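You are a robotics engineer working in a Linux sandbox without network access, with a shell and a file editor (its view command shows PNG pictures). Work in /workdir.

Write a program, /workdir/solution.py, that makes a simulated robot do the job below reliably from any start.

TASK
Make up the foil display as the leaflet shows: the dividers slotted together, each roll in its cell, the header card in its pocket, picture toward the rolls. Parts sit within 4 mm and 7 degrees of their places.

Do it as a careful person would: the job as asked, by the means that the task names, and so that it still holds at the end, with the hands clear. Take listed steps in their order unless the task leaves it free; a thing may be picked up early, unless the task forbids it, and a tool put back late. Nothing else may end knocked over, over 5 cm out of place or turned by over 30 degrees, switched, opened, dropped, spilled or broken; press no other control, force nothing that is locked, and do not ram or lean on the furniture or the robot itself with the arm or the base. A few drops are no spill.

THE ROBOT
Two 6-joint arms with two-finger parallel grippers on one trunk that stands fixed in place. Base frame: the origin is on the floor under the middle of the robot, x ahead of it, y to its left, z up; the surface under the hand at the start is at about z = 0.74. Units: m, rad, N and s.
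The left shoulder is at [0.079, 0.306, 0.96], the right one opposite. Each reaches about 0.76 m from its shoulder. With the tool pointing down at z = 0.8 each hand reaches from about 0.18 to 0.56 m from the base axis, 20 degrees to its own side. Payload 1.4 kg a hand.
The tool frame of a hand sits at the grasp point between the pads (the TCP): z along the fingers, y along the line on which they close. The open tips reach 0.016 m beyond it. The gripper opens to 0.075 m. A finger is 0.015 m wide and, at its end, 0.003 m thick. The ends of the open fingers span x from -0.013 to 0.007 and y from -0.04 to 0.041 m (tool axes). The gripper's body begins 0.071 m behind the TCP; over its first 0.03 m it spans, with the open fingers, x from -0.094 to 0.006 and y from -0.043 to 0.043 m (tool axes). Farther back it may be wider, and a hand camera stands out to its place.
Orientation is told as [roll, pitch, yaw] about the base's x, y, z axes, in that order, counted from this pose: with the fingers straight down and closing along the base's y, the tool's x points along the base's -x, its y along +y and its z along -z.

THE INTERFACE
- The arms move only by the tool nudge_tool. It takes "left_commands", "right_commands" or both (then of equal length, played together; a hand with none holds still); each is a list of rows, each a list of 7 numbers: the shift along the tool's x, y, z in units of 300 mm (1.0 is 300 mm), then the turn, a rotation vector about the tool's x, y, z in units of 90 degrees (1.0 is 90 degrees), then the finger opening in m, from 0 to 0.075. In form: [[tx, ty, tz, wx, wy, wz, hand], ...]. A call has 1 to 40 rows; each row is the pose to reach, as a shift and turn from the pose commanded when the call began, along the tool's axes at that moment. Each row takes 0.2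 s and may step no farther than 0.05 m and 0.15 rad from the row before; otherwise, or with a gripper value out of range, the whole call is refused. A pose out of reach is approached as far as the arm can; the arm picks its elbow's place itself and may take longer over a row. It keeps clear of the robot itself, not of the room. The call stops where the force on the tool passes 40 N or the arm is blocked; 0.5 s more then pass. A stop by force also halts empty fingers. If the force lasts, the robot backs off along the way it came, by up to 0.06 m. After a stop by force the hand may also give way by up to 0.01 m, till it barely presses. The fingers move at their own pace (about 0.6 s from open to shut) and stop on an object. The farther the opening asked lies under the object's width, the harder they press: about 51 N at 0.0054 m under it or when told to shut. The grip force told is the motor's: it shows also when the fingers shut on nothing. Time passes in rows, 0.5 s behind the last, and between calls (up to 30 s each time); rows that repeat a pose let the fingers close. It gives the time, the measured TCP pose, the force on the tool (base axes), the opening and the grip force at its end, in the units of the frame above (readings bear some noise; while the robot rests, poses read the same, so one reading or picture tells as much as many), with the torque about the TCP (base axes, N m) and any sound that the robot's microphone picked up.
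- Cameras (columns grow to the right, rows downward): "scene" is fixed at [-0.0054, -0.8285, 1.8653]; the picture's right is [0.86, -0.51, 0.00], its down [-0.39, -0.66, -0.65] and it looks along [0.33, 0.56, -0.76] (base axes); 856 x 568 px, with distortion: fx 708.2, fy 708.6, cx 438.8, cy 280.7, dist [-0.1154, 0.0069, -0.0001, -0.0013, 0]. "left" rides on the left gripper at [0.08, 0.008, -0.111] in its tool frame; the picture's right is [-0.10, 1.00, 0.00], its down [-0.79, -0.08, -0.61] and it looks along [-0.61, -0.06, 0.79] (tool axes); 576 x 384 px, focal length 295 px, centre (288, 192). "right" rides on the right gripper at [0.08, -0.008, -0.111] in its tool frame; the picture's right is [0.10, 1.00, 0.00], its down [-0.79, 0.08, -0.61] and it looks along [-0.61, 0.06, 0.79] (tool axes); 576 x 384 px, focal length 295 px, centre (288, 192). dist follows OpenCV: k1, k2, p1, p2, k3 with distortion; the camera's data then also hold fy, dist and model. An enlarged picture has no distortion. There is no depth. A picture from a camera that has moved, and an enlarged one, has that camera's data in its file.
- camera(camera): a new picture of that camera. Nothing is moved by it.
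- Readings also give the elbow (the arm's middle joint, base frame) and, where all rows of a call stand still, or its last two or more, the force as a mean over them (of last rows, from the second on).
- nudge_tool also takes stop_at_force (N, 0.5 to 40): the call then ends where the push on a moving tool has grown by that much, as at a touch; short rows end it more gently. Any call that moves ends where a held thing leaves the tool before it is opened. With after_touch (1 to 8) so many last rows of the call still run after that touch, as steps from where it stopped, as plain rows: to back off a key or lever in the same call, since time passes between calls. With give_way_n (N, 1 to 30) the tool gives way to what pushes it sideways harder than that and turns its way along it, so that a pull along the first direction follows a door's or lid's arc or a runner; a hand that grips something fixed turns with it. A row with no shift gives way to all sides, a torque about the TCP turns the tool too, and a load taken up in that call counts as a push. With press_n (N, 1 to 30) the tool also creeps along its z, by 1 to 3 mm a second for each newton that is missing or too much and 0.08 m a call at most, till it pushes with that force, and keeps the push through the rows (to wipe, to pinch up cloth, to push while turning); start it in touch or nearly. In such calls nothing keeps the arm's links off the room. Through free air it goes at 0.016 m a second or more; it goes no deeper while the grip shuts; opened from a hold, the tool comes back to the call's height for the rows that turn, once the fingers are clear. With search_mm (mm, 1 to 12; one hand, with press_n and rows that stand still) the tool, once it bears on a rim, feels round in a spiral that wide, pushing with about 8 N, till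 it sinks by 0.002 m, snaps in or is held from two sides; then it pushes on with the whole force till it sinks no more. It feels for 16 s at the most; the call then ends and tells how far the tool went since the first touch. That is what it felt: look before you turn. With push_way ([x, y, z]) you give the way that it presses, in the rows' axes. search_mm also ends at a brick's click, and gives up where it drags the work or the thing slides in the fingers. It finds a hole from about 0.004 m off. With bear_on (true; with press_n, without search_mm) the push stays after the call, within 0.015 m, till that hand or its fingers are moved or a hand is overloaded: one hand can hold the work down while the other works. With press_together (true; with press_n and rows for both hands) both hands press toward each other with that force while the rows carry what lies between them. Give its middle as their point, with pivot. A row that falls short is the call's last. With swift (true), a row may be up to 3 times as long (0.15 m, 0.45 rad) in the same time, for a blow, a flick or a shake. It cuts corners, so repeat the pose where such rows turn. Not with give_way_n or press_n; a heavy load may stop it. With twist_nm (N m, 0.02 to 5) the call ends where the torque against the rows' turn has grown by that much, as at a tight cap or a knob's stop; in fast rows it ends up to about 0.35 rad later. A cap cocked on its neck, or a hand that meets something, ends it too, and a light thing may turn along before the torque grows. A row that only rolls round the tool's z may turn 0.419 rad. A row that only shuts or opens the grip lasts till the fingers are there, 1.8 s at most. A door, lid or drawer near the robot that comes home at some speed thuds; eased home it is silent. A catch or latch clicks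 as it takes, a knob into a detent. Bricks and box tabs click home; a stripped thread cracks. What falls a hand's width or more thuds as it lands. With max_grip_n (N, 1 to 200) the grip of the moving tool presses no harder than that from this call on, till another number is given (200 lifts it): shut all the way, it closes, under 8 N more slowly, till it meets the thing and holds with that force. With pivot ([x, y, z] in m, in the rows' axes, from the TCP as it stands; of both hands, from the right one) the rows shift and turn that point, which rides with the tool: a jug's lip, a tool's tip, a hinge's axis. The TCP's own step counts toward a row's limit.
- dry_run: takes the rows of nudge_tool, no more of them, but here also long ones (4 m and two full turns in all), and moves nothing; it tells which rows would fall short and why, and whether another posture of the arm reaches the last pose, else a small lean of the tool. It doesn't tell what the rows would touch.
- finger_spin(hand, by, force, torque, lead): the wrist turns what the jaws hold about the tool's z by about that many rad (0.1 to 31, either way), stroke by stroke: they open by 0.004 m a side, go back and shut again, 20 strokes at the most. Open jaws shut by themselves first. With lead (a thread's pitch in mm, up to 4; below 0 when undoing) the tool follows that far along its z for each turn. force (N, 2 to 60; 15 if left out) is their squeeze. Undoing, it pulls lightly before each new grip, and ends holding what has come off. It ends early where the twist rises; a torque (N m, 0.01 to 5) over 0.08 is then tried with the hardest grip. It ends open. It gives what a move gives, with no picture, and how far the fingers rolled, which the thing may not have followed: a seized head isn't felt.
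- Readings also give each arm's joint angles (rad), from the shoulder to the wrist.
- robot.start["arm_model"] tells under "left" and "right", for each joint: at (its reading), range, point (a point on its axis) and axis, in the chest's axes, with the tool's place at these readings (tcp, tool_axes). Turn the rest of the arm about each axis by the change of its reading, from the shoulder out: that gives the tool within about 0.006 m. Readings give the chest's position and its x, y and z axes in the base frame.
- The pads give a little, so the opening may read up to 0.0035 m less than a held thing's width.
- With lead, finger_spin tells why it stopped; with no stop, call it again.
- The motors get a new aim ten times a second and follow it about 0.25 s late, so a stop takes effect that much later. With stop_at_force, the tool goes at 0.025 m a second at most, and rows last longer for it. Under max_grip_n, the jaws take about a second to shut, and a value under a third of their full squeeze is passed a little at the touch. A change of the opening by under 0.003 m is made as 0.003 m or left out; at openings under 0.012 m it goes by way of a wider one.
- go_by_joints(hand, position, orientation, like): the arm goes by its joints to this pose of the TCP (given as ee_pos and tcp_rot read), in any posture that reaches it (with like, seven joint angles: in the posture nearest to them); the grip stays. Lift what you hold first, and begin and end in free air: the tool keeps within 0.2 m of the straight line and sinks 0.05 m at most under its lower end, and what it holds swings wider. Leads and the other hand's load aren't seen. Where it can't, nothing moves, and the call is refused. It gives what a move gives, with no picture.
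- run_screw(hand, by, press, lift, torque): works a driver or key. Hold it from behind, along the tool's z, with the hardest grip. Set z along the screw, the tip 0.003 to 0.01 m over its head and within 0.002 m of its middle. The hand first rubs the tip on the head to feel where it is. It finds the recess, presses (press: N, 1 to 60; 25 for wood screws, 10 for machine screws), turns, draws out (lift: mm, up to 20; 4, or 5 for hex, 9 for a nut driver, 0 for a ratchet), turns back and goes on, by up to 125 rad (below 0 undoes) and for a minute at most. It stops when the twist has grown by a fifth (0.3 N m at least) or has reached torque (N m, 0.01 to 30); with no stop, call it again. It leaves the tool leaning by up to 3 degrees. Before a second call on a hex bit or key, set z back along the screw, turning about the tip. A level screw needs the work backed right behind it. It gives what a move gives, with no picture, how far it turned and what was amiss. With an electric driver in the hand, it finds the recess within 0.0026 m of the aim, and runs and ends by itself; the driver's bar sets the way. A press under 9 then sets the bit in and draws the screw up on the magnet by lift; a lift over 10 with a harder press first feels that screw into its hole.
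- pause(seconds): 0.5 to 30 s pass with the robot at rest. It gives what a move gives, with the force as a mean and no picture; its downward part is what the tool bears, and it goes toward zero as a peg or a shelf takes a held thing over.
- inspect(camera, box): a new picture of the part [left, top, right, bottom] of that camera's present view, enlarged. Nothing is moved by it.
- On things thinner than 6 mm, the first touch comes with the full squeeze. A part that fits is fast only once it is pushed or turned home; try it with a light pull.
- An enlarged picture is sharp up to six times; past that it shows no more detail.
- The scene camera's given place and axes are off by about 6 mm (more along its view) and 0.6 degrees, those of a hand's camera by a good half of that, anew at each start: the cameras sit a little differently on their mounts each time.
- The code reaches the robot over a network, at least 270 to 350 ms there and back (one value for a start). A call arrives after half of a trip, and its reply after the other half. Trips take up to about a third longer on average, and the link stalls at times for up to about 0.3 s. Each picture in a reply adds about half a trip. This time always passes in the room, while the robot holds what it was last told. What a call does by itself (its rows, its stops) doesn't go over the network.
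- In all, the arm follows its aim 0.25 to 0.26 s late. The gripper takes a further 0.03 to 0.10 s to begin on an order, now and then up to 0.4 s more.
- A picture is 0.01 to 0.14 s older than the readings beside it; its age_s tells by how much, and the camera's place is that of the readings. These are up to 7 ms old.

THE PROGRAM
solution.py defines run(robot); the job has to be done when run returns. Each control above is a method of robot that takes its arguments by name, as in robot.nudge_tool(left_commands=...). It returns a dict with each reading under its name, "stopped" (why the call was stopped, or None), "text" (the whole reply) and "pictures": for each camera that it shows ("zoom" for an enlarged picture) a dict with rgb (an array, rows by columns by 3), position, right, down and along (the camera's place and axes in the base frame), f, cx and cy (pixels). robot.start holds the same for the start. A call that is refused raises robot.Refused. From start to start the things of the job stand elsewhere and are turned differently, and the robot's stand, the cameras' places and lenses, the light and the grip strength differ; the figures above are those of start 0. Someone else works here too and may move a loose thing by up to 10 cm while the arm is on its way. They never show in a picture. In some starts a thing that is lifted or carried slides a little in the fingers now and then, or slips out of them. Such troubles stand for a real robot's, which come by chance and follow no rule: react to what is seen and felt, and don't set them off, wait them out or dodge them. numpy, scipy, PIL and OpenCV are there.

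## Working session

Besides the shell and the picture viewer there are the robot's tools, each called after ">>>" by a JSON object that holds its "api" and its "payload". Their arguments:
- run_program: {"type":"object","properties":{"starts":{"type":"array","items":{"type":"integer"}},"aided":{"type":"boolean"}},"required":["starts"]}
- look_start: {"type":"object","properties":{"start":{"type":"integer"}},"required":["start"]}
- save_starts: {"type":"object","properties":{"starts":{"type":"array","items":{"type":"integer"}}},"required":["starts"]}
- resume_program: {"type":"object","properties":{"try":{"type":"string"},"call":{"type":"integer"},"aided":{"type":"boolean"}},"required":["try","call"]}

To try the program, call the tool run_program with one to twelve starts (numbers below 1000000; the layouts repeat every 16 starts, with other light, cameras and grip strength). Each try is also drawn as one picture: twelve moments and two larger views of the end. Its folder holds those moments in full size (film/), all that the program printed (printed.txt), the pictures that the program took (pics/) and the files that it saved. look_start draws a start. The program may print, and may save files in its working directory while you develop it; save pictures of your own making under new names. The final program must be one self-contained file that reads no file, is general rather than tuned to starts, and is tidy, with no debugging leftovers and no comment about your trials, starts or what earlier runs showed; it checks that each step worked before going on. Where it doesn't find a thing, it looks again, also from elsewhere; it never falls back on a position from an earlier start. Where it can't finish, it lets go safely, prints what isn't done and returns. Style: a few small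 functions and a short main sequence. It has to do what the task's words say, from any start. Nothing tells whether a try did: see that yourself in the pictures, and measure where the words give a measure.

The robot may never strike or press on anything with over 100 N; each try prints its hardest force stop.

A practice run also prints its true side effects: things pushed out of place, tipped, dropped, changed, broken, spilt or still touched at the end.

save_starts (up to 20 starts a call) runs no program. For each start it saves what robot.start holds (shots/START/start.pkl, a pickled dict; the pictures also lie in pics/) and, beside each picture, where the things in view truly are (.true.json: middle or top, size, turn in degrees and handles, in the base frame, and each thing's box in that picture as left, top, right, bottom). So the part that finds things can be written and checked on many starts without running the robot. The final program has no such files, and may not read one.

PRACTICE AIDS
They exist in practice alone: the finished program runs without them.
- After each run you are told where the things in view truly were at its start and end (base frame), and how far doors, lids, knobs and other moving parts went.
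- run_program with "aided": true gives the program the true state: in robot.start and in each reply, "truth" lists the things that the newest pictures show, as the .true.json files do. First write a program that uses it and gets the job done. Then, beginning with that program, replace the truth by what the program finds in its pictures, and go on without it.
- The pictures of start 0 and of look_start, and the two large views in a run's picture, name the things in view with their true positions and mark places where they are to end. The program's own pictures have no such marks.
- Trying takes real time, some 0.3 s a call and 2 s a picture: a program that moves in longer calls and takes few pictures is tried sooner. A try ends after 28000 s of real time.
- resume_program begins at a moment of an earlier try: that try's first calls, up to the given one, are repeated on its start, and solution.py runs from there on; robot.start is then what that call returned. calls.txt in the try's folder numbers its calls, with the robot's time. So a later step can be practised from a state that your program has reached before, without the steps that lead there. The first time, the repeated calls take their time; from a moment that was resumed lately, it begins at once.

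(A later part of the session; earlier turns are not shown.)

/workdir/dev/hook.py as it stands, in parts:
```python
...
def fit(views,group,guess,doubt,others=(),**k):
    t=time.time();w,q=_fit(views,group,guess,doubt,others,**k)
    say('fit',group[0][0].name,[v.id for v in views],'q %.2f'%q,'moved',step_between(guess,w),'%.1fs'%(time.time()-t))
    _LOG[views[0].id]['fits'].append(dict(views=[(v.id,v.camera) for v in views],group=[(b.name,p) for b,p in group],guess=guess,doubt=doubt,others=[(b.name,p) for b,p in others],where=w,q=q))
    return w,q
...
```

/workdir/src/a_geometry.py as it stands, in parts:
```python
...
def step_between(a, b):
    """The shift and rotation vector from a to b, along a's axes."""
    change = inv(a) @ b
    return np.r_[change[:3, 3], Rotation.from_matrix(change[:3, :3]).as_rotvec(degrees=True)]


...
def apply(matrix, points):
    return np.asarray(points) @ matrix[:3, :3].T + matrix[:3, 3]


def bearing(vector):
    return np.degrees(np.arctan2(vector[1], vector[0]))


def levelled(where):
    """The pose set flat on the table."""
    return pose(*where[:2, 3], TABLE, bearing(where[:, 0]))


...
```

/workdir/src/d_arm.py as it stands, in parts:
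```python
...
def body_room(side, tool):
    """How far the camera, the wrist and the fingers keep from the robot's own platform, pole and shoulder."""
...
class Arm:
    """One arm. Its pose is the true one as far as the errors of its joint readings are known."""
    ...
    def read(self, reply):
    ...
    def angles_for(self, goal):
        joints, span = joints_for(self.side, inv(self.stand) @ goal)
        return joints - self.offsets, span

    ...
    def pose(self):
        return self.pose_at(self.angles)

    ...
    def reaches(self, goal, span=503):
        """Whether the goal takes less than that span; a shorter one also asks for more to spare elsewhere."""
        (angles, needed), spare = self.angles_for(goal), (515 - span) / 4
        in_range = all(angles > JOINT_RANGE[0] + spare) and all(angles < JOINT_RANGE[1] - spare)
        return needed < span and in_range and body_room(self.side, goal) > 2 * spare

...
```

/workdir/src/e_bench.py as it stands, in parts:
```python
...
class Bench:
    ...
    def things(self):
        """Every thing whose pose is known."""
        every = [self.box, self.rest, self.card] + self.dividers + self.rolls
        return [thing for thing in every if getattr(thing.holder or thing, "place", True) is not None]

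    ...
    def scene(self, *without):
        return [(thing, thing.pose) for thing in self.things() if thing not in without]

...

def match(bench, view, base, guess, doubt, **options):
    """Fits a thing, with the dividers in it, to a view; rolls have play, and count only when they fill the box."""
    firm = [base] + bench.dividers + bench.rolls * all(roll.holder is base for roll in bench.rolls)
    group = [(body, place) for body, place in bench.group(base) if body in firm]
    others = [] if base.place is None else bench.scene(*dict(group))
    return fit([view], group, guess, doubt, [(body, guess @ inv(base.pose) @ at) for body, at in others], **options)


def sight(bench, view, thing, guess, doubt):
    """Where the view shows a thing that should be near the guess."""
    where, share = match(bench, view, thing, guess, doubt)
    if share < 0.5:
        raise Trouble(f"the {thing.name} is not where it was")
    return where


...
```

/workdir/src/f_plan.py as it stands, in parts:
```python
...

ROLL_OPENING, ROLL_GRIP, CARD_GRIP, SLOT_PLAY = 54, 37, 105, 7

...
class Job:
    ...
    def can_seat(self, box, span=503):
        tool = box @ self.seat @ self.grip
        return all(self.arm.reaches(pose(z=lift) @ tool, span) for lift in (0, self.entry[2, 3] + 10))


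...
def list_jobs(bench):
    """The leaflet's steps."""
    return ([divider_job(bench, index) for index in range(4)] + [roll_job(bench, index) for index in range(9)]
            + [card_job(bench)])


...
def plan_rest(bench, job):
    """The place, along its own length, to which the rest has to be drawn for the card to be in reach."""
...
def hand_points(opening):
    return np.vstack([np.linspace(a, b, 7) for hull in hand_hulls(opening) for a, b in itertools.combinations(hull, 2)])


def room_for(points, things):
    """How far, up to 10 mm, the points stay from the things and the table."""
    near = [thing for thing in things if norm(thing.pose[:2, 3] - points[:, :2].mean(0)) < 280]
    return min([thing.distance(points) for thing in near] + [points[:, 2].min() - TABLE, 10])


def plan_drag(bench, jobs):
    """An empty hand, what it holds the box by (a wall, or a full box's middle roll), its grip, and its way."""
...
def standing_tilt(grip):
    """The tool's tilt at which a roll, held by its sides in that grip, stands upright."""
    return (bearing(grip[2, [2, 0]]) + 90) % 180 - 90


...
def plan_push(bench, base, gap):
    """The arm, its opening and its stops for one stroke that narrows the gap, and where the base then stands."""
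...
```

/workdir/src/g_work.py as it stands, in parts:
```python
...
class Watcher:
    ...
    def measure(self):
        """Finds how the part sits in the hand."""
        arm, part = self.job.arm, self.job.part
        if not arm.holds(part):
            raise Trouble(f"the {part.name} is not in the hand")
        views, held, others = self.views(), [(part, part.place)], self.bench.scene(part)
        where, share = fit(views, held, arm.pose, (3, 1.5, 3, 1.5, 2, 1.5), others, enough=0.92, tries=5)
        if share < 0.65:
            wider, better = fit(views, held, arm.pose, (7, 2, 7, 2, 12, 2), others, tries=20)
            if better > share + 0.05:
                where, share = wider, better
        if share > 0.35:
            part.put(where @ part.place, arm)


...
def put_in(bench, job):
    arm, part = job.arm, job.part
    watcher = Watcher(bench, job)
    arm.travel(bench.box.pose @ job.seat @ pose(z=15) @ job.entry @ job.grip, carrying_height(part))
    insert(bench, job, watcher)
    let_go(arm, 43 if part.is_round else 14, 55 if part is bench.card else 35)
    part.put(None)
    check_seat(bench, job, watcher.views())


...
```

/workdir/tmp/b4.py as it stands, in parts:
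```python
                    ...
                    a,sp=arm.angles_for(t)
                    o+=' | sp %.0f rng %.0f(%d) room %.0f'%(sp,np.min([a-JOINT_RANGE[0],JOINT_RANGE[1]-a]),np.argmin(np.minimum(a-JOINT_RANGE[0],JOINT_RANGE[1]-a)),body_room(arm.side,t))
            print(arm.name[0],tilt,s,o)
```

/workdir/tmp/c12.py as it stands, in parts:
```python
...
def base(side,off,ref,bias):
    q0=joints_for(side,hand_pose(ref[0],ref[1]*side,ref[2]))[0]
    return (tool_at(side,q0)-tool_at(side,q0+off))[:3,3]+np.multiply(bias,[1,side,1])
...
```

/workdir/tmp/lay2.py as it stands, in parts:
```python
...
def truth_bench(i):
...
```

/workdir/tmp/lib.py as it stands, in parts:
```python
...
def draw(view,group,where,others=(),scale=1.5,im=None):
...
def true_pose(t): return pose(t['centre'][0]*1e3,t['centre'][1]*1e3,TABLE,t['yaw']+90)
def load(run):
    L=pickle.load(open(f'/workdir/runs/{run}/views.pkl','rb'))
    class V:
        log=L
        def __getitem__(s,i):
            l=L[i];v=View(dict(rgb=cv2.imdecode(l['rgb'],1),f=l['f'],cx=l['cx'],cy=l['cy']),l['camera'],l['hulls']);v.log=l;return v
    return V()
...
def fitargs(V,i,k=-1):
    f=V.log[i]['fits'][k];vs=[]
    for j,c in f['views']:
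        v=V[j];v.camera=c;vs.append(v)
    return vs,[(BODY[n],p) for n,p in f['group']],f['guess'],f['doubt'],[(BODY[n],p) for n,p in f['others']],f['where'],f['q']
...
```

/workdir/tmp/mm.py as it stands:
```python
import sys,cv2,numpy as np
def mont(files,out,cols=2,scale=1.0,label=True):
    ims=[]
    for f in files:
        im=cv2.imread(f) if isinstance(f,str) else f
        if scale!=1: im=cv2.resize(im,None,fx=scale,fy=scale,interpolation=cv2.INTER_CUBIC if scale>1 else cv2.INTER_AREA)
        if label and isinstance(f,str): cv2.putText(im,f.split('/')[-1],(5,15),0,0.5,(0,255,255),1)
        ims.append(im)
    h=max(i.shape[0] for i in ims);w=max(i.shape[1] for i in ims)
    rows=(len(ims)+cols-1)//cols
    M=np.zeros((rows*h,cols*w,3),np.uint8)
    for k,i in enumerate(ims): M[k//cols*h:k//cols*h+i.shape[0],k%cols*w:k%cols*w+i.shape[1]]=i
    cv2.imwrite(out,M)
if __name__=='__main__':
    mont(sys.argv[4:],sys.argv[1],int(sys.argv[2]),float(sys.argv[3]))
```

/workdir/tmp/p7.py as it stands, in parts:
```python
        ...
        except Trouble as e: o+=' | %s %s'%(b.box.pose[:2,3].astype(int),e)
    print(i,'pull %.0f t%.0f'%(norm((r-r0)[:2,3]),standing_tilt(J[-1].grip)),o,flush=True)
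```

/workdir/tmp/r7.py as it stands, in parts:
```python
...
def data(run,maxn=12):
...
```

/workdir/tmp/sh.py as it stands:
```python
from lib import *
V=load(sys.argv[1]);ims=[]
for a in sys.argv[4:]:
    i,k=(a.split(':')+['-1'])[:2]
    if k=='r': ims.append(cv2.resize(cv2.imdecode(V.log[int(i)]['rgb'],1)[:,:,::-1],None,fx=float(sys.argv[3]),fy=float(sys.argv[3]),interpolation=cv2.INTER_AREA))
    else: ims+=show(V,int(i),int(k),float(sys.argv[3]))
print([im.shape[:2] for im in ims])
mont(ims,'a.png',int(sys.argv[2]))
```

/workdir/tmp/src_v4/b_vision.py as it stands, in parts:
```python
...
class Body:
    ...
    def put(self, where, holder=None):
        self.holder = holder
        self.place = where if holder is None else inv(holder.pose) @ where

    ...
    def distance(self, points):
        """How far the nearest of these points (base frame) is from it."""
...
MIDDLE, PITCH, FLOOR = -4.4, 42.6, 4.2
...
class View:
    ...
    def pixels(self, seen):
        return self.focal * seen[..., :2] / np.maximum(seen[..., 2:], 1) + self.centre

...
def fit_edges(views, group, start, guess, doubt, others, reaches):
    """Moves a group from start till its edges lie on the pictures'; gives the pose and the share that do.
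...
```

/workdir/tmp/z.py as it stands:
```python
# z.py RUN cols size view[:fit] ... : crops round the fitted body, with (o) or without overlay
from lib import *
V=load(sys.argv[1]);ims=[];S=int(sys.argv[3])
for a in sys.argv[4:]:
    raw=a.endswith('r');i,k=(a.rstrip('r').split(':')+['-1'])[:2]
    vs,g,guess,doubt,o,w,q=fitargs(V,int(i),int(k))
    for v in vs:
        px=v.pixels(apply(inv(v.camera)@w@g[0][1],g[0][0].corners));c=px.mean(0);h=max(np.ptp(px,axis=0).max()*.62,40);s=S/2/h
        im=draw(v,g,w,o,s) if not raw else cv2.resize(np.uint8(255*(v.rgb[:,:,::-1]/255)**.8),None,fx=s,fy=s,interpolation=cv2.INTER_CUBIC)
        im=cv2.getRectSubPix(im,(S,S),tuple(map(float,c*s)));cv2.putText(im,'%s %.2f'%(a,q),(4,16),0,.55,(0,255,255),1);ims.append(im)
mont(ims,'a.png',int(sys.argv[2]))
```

```bash
cd /workdir/tmp; cat > c3.py <<'E'
from lib import *
from r7 import data
def side_of(vs,W):
    return sorted(vs,key=lambda v:abs(apply(inv(W),v.camera[:3,3])[1]))
ims=[]
for k,(V,ids,t,yaw,z) in enumerate(data(sys.argv[1],14)):
    if k%2==0 and k: continue
    vs,g,guess,doubt,o,w,q=fitargs(V,ids[0]);box=[p for b,p in o if b.name=='box'][0];s,f=side_of(vs,w@g[0][1])
    out=''
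    for d,tr in((1.5,5),(3,8)):
        w2,q2=fit([s],g,w,(.01,1.5,.01,d,.01,d),o,enough=.95,tries=tr)
        est=inv(box@pose(64.8,0,FLOOR,yaw=-90))@w2@g[0][1]
        out+=' | y %.1f yaw %.1f q %.2f'%((apply(est,[0,0,75])-t)[1],step_between(np.eye(4),est)[5]-yaw,q2)
    print(ids,z,out,'cam',apply(inv(w@g[0][1]),s.camera[:3,3]))
    px=s.pixels(apply(inv(s.camera)@w@g[0][1],g[0][0].corners));c=px.mean(0);h=max(np.ptp(px,axis=0).max()*.5,40);S=520;sc=S/2/h
    ims.append(cv2.getRectSubPix(draw(s,g,w2,o,sc),(330,S),tuple(map(float,c*sc))))
mont(ims,'a.png',4)
E
python3 c3.py 040_start33
```

```text
[270, 271] 55  | y -1.3 yaw -1.3 q 0.93 | y -1.4 yaw -1.2 q 0.93 cam [ 296.31 -119.75  307.34]
[272, 273] 47  | y -1.5 yaw -1.6 q 0.90 | y -1.5 yaw -1.5 q 0.90 cam [ 286.17 -106.22  298.06]
[276, 277] 55  | y -2.8 yaw -2.0 q 0.92 | y -3.0 yaw -1.7 q 0.92 cam [ 285.85 -127.44  291.36]
[280, 281] 55  | y -1.8 yaw -3.4 q 0.77 | y -2.7 yaw -2.7 q 0.82 cam [ 285.02 -127.28  287.2 ]
[284, 285] 47  | y -2.0 yaw -1.8 q 0.93 | y -2.0 yaw -1.8 q 0.93 cam [ 280.01 -121.48  302.37]
[288, 289] 47  | y -2.5 yaw -1.9 q 0.90 | y -2.5 yaw -1.8 q 0.90 cam [ 284.36 -116.38  293.34]
[292, 293] 30  | y -0.3 yaw -3.4 q 0.81 | y -2.5 yaw -1.5 q 0.95 cam [ 284.31 -123.3   300.74]
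[296, 297] 20  | y 0.1 yaw -3.9 q 0.84 | y -2.0 yaw -2.1 q 0.94 cam [ 292.3  -128.99  293.66]
```

View /workdir/tmp/a.png

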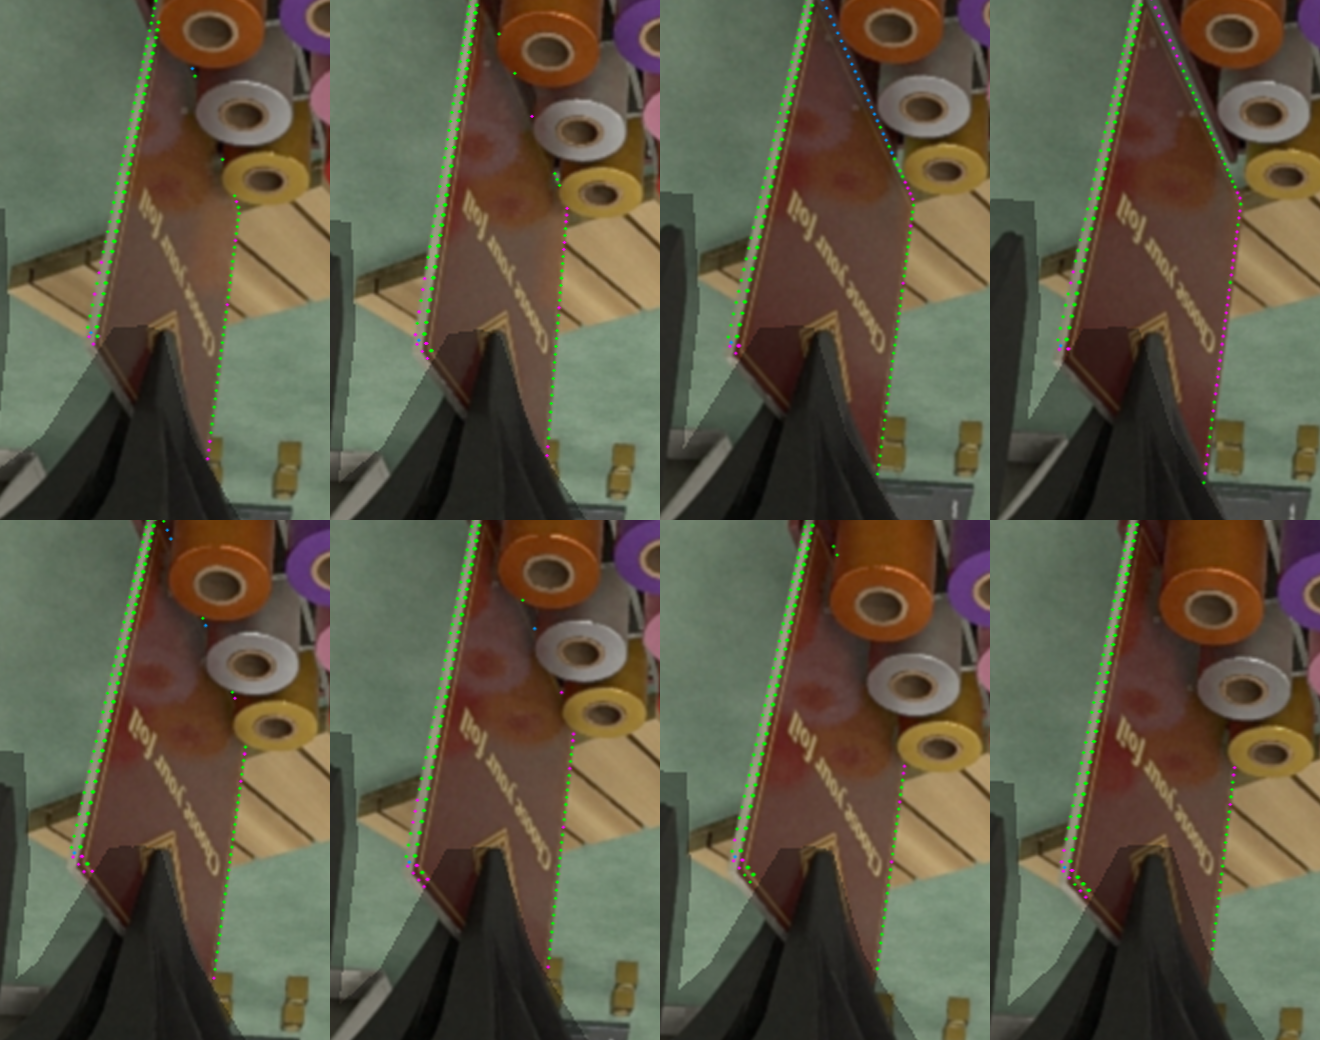

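```bash
cd /workdir/tmp; python3 z.py 040_start33 2 640 294:0 295:0 294:0r 295:0r; python3 - <<'E'
from lib import *
V=load('040_start33')
for i in (290,291,292,293,294,295,296,297):
    f=V.log[i]['fits'][0];T={t['name']:t for t in V.log[i]['truth']};b=T['display box']
    print(i,step_between(true_pose(b),f['where']),f['q'],b['centre'],b['yaw'],[n for n,_ in f['group']][-1])
E
```

```text
290 [-2.7  -3.91  3.36  0.15  1.    0.98] 0.6981564826034273 [0.45, 0.018, 0.762] -76.0 black roll
291 [-1.21  1.17 -1.13  0.86  0.97  1.58] 0.701077496891836 [0.45, 0.018, 0.762] -76.0 black roll
292 [-1.07  0.92 -1.17  0.78  1.02  1.59] 0.6892329403951519 [0.45, 0.018, 0.762] -76.0 black roll
293 [-1.88 -4.82  3.47  0.21  0.91  0.95] 0.6874730021598272 [0.45, 0.018, 0.762] -76.0 black roll
294 [-2.36 -4.99  3.92  0.1   0.99  0.92] 0.6878630255743389 [0.45, 0.018, 0.762] -76.0 black roll
295 [-1.13  0.5  -1.46  0.86  1.1   1.66] 0.6841039626461715 [0.45, 0.018, 0.762] -76.0 black roll
296 [-2.22 -0.02 -1.37  0.88  1.22  1.73] 0.6986690840166465 [0.451, 0.018, 0.762] -76.0 black roll
297 [-2.78 -4.61  4.11  0.09  0.96  0.92] 0.6718567029535499 [0.451, 0.017, 0.762] -76.0 black roll
```

View /workdir/tmp/a.png

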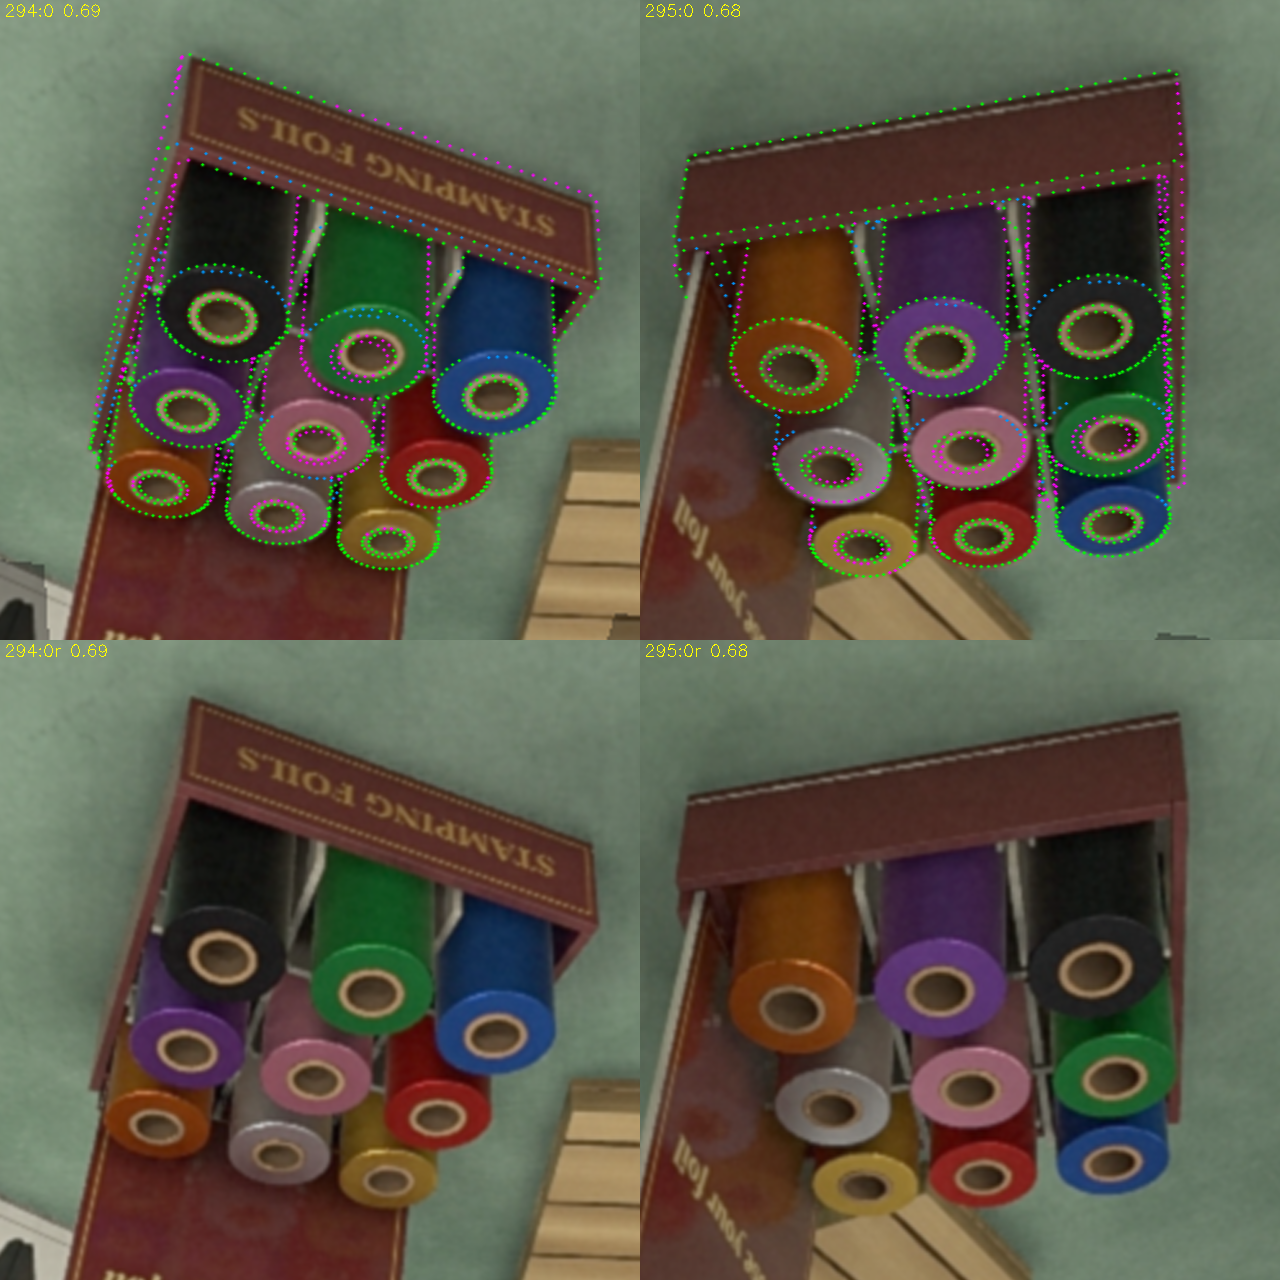

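```bash
cd /workdir/tmp; for r in ../runs/03[0-9]_* ../runs/040*; do n=$(grep -c 'lead header card' $r/log.txt 2>/dev/null); [ "$n" -gt 0 ] 2>/dev/null && echo -n "$(basename $r):$n "; done; echo; cat > c4.py <<'E'
from lib import *
from r7 import data
def side_of(vs,W):
    return sorted(vs,key=lambda v:abs(apply(inv(W),v.camera[:3,3])[1]))
def reg(V,i,mode):
    vs,g,guess,doubt,o,w,q=fitargs(V,i,0);v=vs[0]
    if mode=='A': return v,w,q
    rolls=[(b,w@p) for b,p in g if b.is_round];g2=[(b,p) for b,p in g if not b.is_round]
    if mode=='B': w2,q2=fit_edges([v],g2,w,w,(6,6,5,1.5,1.5,1.5),o+rolls,(7,4,3))
    if mode=='C': w2,q2=fit_edges([v],g2,w,levelled(w),(6,6,2.5,.6,.6,1.5),o+rolls,(7,4,3))
    if mode=='D': w2,q2=fit_edges([v],g2,w,levelled(w),(6,6,1,.25,.25,1.5),o+rolls,(7,4,3))
    return v,w2,q2
R={}
for run in sys.argv[2:]:
    E={}
    for V,ids,t,yaw,z in data(run,4):
        vs,g,guess,doubt,o,w,q=fitargs(V,ids[0]);box=[p for b,p in o if b.name=='box'][0]
        for mode in 'ABCD':
            vv=[];Q=[]
            for i in ids:
                v,wb,qb=reg(V,i,mode);v.camera=box@inv(wb)@v.camera;vv.append(v);Q.append(qb)
            w1,q1=fit(vv,g,w,doubt,o,enough=.92,tries=2)
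            s,f=side_of(vv,w@g[0][1])
            w2,q2=fit([s],g,w1,(.01,1.5,.01,3,.01,3),o,enough=.93,tries=4)
            for n,(ww,qq) in(('j',(w1,q1)),('s',(w2,q2))):
                est=inv(box@pose(64.8,0,FLOOR,yaw=-90))@ww@g[0][1]
                E.setdefault(mode+n,[]).append(np.r_[apply(est,[0,0,75])-t,step_between(np.eye(4),est)[5]-yaw,qq,min(Q)])
    R[run]={n:np.array(e) for n,e in E.items()}
pickle.dump(R,open(sys.argv[1],'wb'))
E

```

```text
036_start16:141 036_start17:26 036_start19:145 036_start20:4 037_start19:6 037_start23:11 037_start24:265 037_start26:30 038_start21:19 038_start24:18 038_start27:6 039_start25:8 039_start28:6 039_start29:7 039_start32:21 040_start33:86 040_start34:10 040_start41:23 040_start43:6 
```

```bash
cd /workdir/tmp; (python3 c4.py c4a.pkl 040_start33 039_start25 039_start28 039_start29 038_start21 038_start24 > c4a.out 2>&1 &) ; time python3 c4.py c4b.pkl 039_start32 040_start34 040_start41 040_start43 038_start27 037_start26; sleep 20; cat c4a.out; cat > c5.py <<'E'
import pickle,numpy as np
np.set_printoptions(precision=2,suppress=True,linewidth=170)
R={**pickle.load(open('c4a.pkl','rb')),**pickle.load(open('c4b.pkl','rb'))}
for n in next(iter(R.values())):
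    A=np.vstack([r[n] for r in R.values()])
    print(n,'mean',A.mean(0),'rms',np.sqrt((A[:,:4]**2).mean(0)),'yaw',np.array([r[n][:,3].mean() for r in R.values()]).round(1))
for n in next(iter(R.values())): print(n,'y',np.array([r[n][:,1].mean() for r in R.values()]).round(1))
print(list(R))
E
python3 c5.py
```

```text
Aj mean [-0.37  0.34 -0.73 -0.92  0.9   0.66] rms [0.81 1.27 1.15 1.46] yaw [-3.3 -1.3  0.3 -0.8  0.8 -1.  -0.7 -1.2 -1.8 -0.2 -2.1  0.1]
As mean [-0.33 -0.45 -0.73 -0.21  0.91  0.66] rms [0.8  1.35 1.16 0.71] yaw [-1.6 -0.   0.4 -0.6  0.9  0.3 -0.7 -0.2 -0.6  0.2 -0.6  0. ]
Bj mean [-0.14  0.07 -0.08 -0.86  0.9   0.77] rms [0.8  1.01 0.79 1.14] yaw [-2.1 -0.9  0.3 -0.8 -0.5 -0.1 -0.9 -1.5 -1.6 -0.9 -1.3  0.1]
Bs mean [-0.12 -0.43 -0.08 -0.41  0.91  0.77] rms [0.79 1.02 0.79 0.63] yaw [-1.  -0.   0.4 -0.7 -0.5 -0.1 -0.8 -0.7 -0.6 -0.2 -0.7 -0.1]
Cj mean [ 0.08 -0.07  0.25 -0.64  0.93  0.77] rms [0.58 0.81 0.62 0.86] yaw [-1.4 -0.2  0.1 -0.8 -0.5 -0.1 -0.7 -0.9 -1.  -0.9 -1.2  0.1]
Cs mean [ 0.09 -0.37  0.25 -0.37  0.92  0.77] rms [0.59 0.8  0.62 0.56] yaw [-0.8  0.1  0.2 -0.8 -0.5 -0.  -0.7 -0.5 -0.5 -0.4 -0.6  0. ]
Dj mean [ 0.19 -0.25  0.51 -0.6   0.93  0.77] rms [0.57 0.85 0.83 0.8 ] yaw [-1.2 -0.  -0.1 -0.9 -0.5 -0.2 -0.7 -0.6 -0.8 -0.8 -1.3  0. ]
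Ds mean [ 0.2  -0.5   0.5  -0.38  0.9   0.77] rms [0.57 0.88 0.83 0.56] yaw [-0.8  0.1  0.1 -0.8 -0.5 -0.1 -0.7 -0.5 -0.5 -0.3 -0.7  0. ]
Aj y [-0.2  0.4  0.8  0.5 -0.6 -0.7 -1.1  1.   1.2  2.7  1.4 -1.5]
As y [-2.1 -1.   0.7  0.3 -0.7 -2.1 -1.1 -0.1 -0.1  2.3 -0.2 -1.5]
Bj y [-0.4  0.1  0.7  0.7 -0.6 -0.4 -1.3  0.1  0.7  1.8  0.9 -1.6]
Bs y [-1.6 -0.8  0.6  0.6 -0.7 -0.4 -1.3 -0.8 -0.3  1.   0.2 -1.6]
Cj y [-0.4 -0.1  0.   0.4 -0.6 -0.2 -0.7 -0.2  0.8  1.1  0.5 -1.5]
Cs y [-1.  -0.4 -0.1  0.4 -0.7 -0.3 -0.7 -0.5  0.2  0.4 -0.1 -1.6]
Dj y [-0.4 -0.4 -0.5  0.2 -0.8 -0.3 -0.7 -0.4  0.6  1.1  0.1 -1.6]
Ds y [-0.9 -0.5 -0.8  0.2 -0.9 -0.5 -0.7 -0.5  0.2  0.5 -0.5 -1.7]
['040_start33', '039_start25', '039_start28', '039_start29', '038_start21', '038_start24', '039_start32', '040_start34', '040_start41', '040_start43', '038_start27', '037_start26']
real	1m3.806s
user	1m2.965s
sys	0m0.382s
```

```bash
cd /workdir/tmp; grep -E '^\[(69[6-9]|70[0-9]|71[0-4])\]' ../runs/040_start33/log.txt | sed 's/  */ /g' | cut -c1-150; python3 sh.py 040_start33 2 1.1 269 269:r
```

```text
[696] fit box [268] q 0.76 moved [-0.1 0.1 0.1 -0. -0. -0. ] 0.1s
[696] fit black roll [267, 268] q 0.73 moved [ 0.1 -0.8 0.3 1.3 0.2 0. ] 0.1s
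[696] seat black roll 0.73 [ 0.1 -0.8 0.3 1.3 0.2 0. ]
[696] JOB header card
[699] fit rest [269] q 0.78 moved [ 5.5 -6.1 2.1 -0.3 -0.4 -0.7] 0.0s
[702] grasped header card w 2.3 [-2.5 0.8 -2.7 -0. -0.6 -0. ]
[712] fit box [270] q 0.70 moved [-0.5 -1.9 1.9 0.3 0.2 0.5] 2.6s
[714] fit box [271] q 0.69 moved [-0.1 1.3 -1.1 0.8 0.7 1.3] 2.7s
[714] fit header card [270, 271] q 0.71 moved [13.9 -4.3 2.4 1.6 0.8 1.3] 0.4s
[714] lead header card 55 [-19. -11.2 -14.7 -1.9 2. -1.7] grip [-13.3 -6.5 -8.1 -1. 0.8 -1.8] F 0.6
[(422, 634), (422, 634)]
```

View /workdir/tmp/a.png

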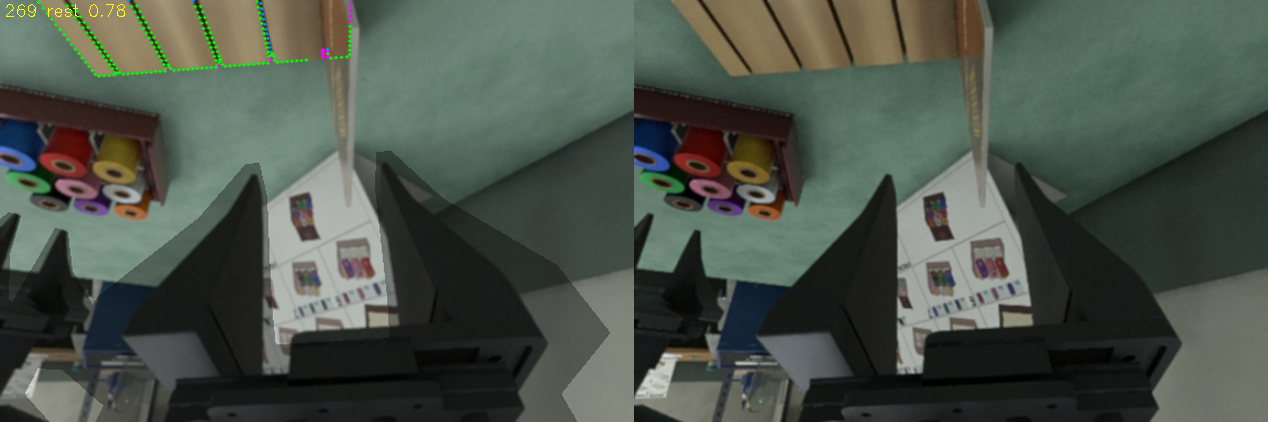

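```bash
cd /workdir; cp -r src tmp/src_v5; python3 - <<'E'
def sub(f,a,b):
    s=open(f).read();assert s.count(a)==1,(f,a,s.count(a));open(f,'w').write(s.replace(a,b))
s=open('src/e_bench.py').read()
a=s.index('def match(');b=s.index('def sight(')
s=s[:a]+'''def split_scene(bench, base, where, rolls):
    """A thing with its dividers and these rolls, and all the other things, as they would lie with it at where."""
    group = [(body, place) for body, place in bench.group(base) if body in [base] + bench.dividers + rolls]
    others = [] if base.place is None else bench.scene(*dict(group))
    return group, [(body, where @ inv(base.pose) @ at) for body, at in others]


def match(bench, view, base, guess, doubt, **options):
    """Fits a thing to a view. Rolls have play, and serve only for a first fit of the box that they fill."""
    filling = bench.rolls * all(roll.holder is base for roll in bench.rolls)
    group, others = split_scene(bench, base, guess, filling)
    where, share = fit([view], group, guess, doubt, others, **options)
    if filling:
        group, others = split_scene(bench, base, where, [])
        where = fit_edges([view], group, where, levelled(where), (6, 6, 2.5, 0.6, 0.6, 1.5), others, (7, 4, 3))[0]
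    return where, share


'''+s[b:]
open('src/e_bench.py','w').write(s)
sub('src/g_work.py','''        if share > 0.35:
            part.put(where @ part.place, arm)''','''        if part is self.bench.card:
            edge_on = min(views, key=lambda view: abs(apply(inv(part.pose), view.camera[:3, 3])[1]))
            where = fit([edge_on], held, where, (0.01, 1.5, 0.01, 3, 0.01, 3), others, enough=0.93, tries=4)[0]
        if share > 0.35:
            part.put(where @ part.place, arm)''')
sub('src/f_plan.py','''        tool = box @ self.seat @ self.grip
        return all(self.arm.reaches(pose(z=lift) @ tool, span) for lift in (0, self.entry[2, 3] + 10))''',
'''        steps = (np.eye(4), pose(z=13) @ self.entry)
        return all(self.arm.reaches(box @ self.seat @ step @ self.grip, span) for step in steps)''')
sub('src/f_plan.py','54, 37, 105, 7','54, 37, 95, 7')
sub('src/g_work.py','55 if part is bench.card else 35','65 if part is bench.card else 35')
E
./mk.sh; cd tmp; cat > p9.py <<'E'
from lay2 import *
for i in map(int,sys.argv[1:]):
    t=time.time();b=truth_bench(i);J=list_jobs(b)
    r0=b.rest.pose;b0=b.box.pose
    r=plan_rest(b,J[-1]);b.rest.put(r@pose(-5*(norm(r-r0)>5)));o=''
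    try:
        arm,thing,grip,W=plan_drag(b,J);w=W[-1];b.box.put(w)
        o+=' | %s %.0f>%s %.0f %s y%.0f t%.0f'%(b0[:2,3].astype(int),bearing(b0[:,0]),w[:2,3].astype(int),bearing(w[:,0]),arm.name[0],grip[1,3],standing_tilt(grip))
        o+=' spans '+' '.join('%.0f'%j.arm.angles_for(w@j.seat@pose(z=13)@j.entry@j.grip)[1] for j in J)
        o+=' room %.0f'%min(body_room(j.arm.side,w@j.seat@j.grip) for j in J)
    except Trouble as e: o+=' | %s %s'%(b.box.pose[:2,3].astype(int),e)
    print(i,'pull %.0f t%.0f'%(norm((r-r0)[:2,3]),standing_tilt(J[-1].grip)),o,'%.0fs'%(time.time()-t),flush=True)
E
(python3 p9.py 0 1 2 3 4 5 6 7 > p9a.out &); python3 p9.py 8 9 10 11 12 13 14 15; sleep 5; cat p9a.out
```

```text
8 pull 0 t25  | [451  -9] -14>[401  21] 11 l y65 t25 spans 409 380 423 389 403 384 369 369 349 332 337 315 296 486 room 57 2s
9 pull 0 t10  | [447 -25] -35>[367  55] 10 l y-65 t18 spans 366 336 376 343 403 379 359 372 347 325 344 317 293 487 room 21 3s
10 pull 70 t25  | [528 -66] -21>[428  -6] 34 l y65 t25 spans 426 414 488 447 419 422 429 379 382 390 339 343 352 487 room 106 4s
11 pull 40 t25  | [510  69] -12>[440  69] 23 l y65 t25 spans 409 383 432 396 465 454 446 426 414 406 389 376 367 484 room 110 2s
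12 pull 90 t25  | [474   5] 0>[424  15] 25 l y65 t25 spans 418 398 459 420 421 415 413 382 375 373 344 336 333 488 room 96 1s
13 pull 110 t25  | [513 -10] -29>[413  10] 21 l y65 t25 spans 415 393 451 413 408 398 393 370 359 353 333 321 314 487 room 83 4s
14 pull 70 t0  | [578  12] -27>[358 112] 13 r y-65 t18 spans 332 301 336 304 440 414 392 410 383 359 382 353 327 477 room 17 11s
15 pull 100 t20  | [444 -84] -20>[394   6] 25 l y-65 t25 spans 399 381 447 407 394 386 384 355 347 344 317 309 305 486 room 66 4s
0 pull 110 t25  | [467 -68] 14>[417  -8] 29 l y65 t25 spans 422 406 476 436 406 404 407 366 364 367 327 325 329 486 room 91 2s
1 pull 30 t25  | [526 -31] -24>[426  19] 26 l y65 t25 spans 417 397 459 420 426 420 418 386 380 378 348 341 339 486 room 98 4s
2 pull 150 t25  | [492 -20] -36>[402  30] 9 l y65 t25 spans 407 377 415 382 409 388 371 376 354 335 346 321 300 486 room 55 3s
3 pull 90 t25  | [493  35] 27>[443  25] 37 l y65 t25 spans 420 407 480 439 450 453 461 409 413 421 369 374 383 482 room 124 1s
4 pull 60 t25  | [500  23] -26>[420  53] 14 l y65 t25 spans 407 377 417 384 437 419 405 402 383 367 369 348 330 485 room 80 3s
5 pull 60 t25  | [532  51] 11>[442  31] 31 l y65 t10 spans 421 402 468 428 448 446 448 407 405 408 368 366 368 488 room 117 2s
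6 pull 80 t25  | [436  20] -34>[396  70] -9 l y65 t25 spans 404 366 366 346 434 400 368 414 379 345 398 361 325 488 room 17 1s
7 pull 70 t25  | [469  37] -16>[419  67] 9 l y65 t25 spans 406 373 402 372 445 423 403 413 389 368 382 357 334 486 room 72 2s
```

```bash
cd /workdir/tmp; cat > p10.py <<'E'
from lay2 import *
Arm.has_room=lambda s,g:True
for i in map(int,sys.argv[1:]):
    b=truth_bench(i);J=list_jobs(b)
    r0=b.rest.pose;b0=b.box.pose
    r=plan_rest(b,J[-1]);b.rest.put(r@pose(-5*(norm(r-r0)>5)));o=''
    arm,thing,grip,W=plan_drag(b,J);b.box.put(W[-1])
    for j in J: j.part.holder,j.part.place=b.box,j.seat
    for base,home in((b.rest,r0),(b.box,b0)):
        o+=' || %s'%base.name
        for k in range(6):
            gap=step_between(base.pose,home)
            if norm(gap[:2])<35 and abs(gap[5])<22: o+=' ok';break
            try: arm,op,stops,goal=plan_push(b,base,gap)
            except Trouble as e: o+=' FAIL %s'%gap[[0,1,5]].round();break
            others=[t for t in b.things() if base not in(t,t.holder)]
            rm=min(room_for(apply(s,hand_points(op)),others) for s in stops[1:])
            own=room_for(apply(stops[2],hand_points(op)),[t for t in b.things() if t.holder is base])
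            base.put(goal);rb=min(t.distance(apply(goal,base.points)) for t in others if t is not base)
            o+=' | %s %s%d room %.0f/%.0f/%.0f'%(gap[[0,1,5]].astype(int),arm.name[0],op,rm,own,rb)
    print(i,o,flush=True)
E
(python3 p10.py 0 1 2 3 4 5 6 7 > p9a.out &); python3 p10.py 8 9 10 11 12 13 14 15; sleep 5; cat p9a.out
```

```text
8  || rest ok || box | [ 43 -38 -24] l50 room 10/-1/136 | [ 42  10 -11] l6 room 10/5/124 ok
9  || rest ok || box | [ 64 -92 -45] l50 room 10/-1/157 | [ 54  34 -12] r50 room 10/5/112 | [53 11  0] l50 room 10/-4/120 ok
10  || rest | [74  0  0] l6 room 5/5/30 ok || box | [  49 -105  -55] l50 room 10/-1/142 | [ 39  29 -18] r50 room 10/5/100 | [38  7 -7] l50 room 10/4/112 ok
11  || rest | [45  0  0] l6 room 5/5/86 ok || box | [ 64 -27 -34] l50 room 10/-1/118 | [ 63  10 -25] l50 room 10/1/97 ok
12  || rest | [95  0  0] l6 room 5/5/147 ok || box | [ 41 -30 -24] l50 room 10/-1/189 | [ 40   7 -14] l50 room 10/-5/186 ok
13  || rest | [115   0   0] l6 room 5/5/57 ok || box | [ 86 -54 -50] l50 room 10/-1/127 | [ 81  28 -30] r50 room 10/5/97 | [ 80  13 -21] l50 room 10/-5/87 ok
14  || rest | [74  0  0] l6 room 5/5/34 ok || box | [ 191 -146  -40] l50 room 10/-1/171 | [146 123   0] r50 room 10/4/47 | [146   0   0] l50 room 10/4/47 ok
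15  || rest | [105   0   0] l6 room 5/5/89 ok || box | [   7 -102  -45] l50 room 10/-1/185 ok
0  || rest | [115   0   0] l6 room 5/5/101 ok || box | [ 14 -76 -15] l50 room 10/1/174 ok
1  || rest | [35  0  0] l6 room 5/5/31 ok || box | [ 67 -88 -50] l50 room 10/-1/130 | [ 58  35 -18] r50 room 10/5/84 | [56 12 -6] l50 room 10/4/98 ok
2  || rest | [155   0   0] l6 room 5/5/49 ok || box | [ 81 -63 -45] l50 room 10/-1/126 | [ 75  30 -22] r50 room 10/5/89 | [ 73  13 -12] l50 room 10/-6/91 ok
3  || rest | [95  0  0] l6 room 5/5/26 ok || box | [ 45 -22  -9] l50 room 10/-1/55 | [45  6 -2] l50 room 10/4/50 ok
4  || rest | [65  0  0] l6 room 5/5/55 ok || box | [ 70 -48 -40] l50 room 10/-1/107 | [ 67  20 -23] l6 room 10/5/95 ok
5  || rest | [65  0  0] l6 room 5/5/33 ok || box | [ 87 -29 -20] l50 room 10/-1/72 | [86 15 -9] l50 room 10/4/62 ok
6  || rest | [84  0  0] l6 room 5/5/98 ok || box | [ 47 -43 -24] l50 room 10/-1/125 | [45 12 -9] l6 room 10/5/135 ok
7  || rest | [75  0  0] l6 room 5/5/89 ok || box | [ 44 -37 -24] l50 room 10/-1/132 | [ 43  10 -11] l6 room 10/5/119 ok
```

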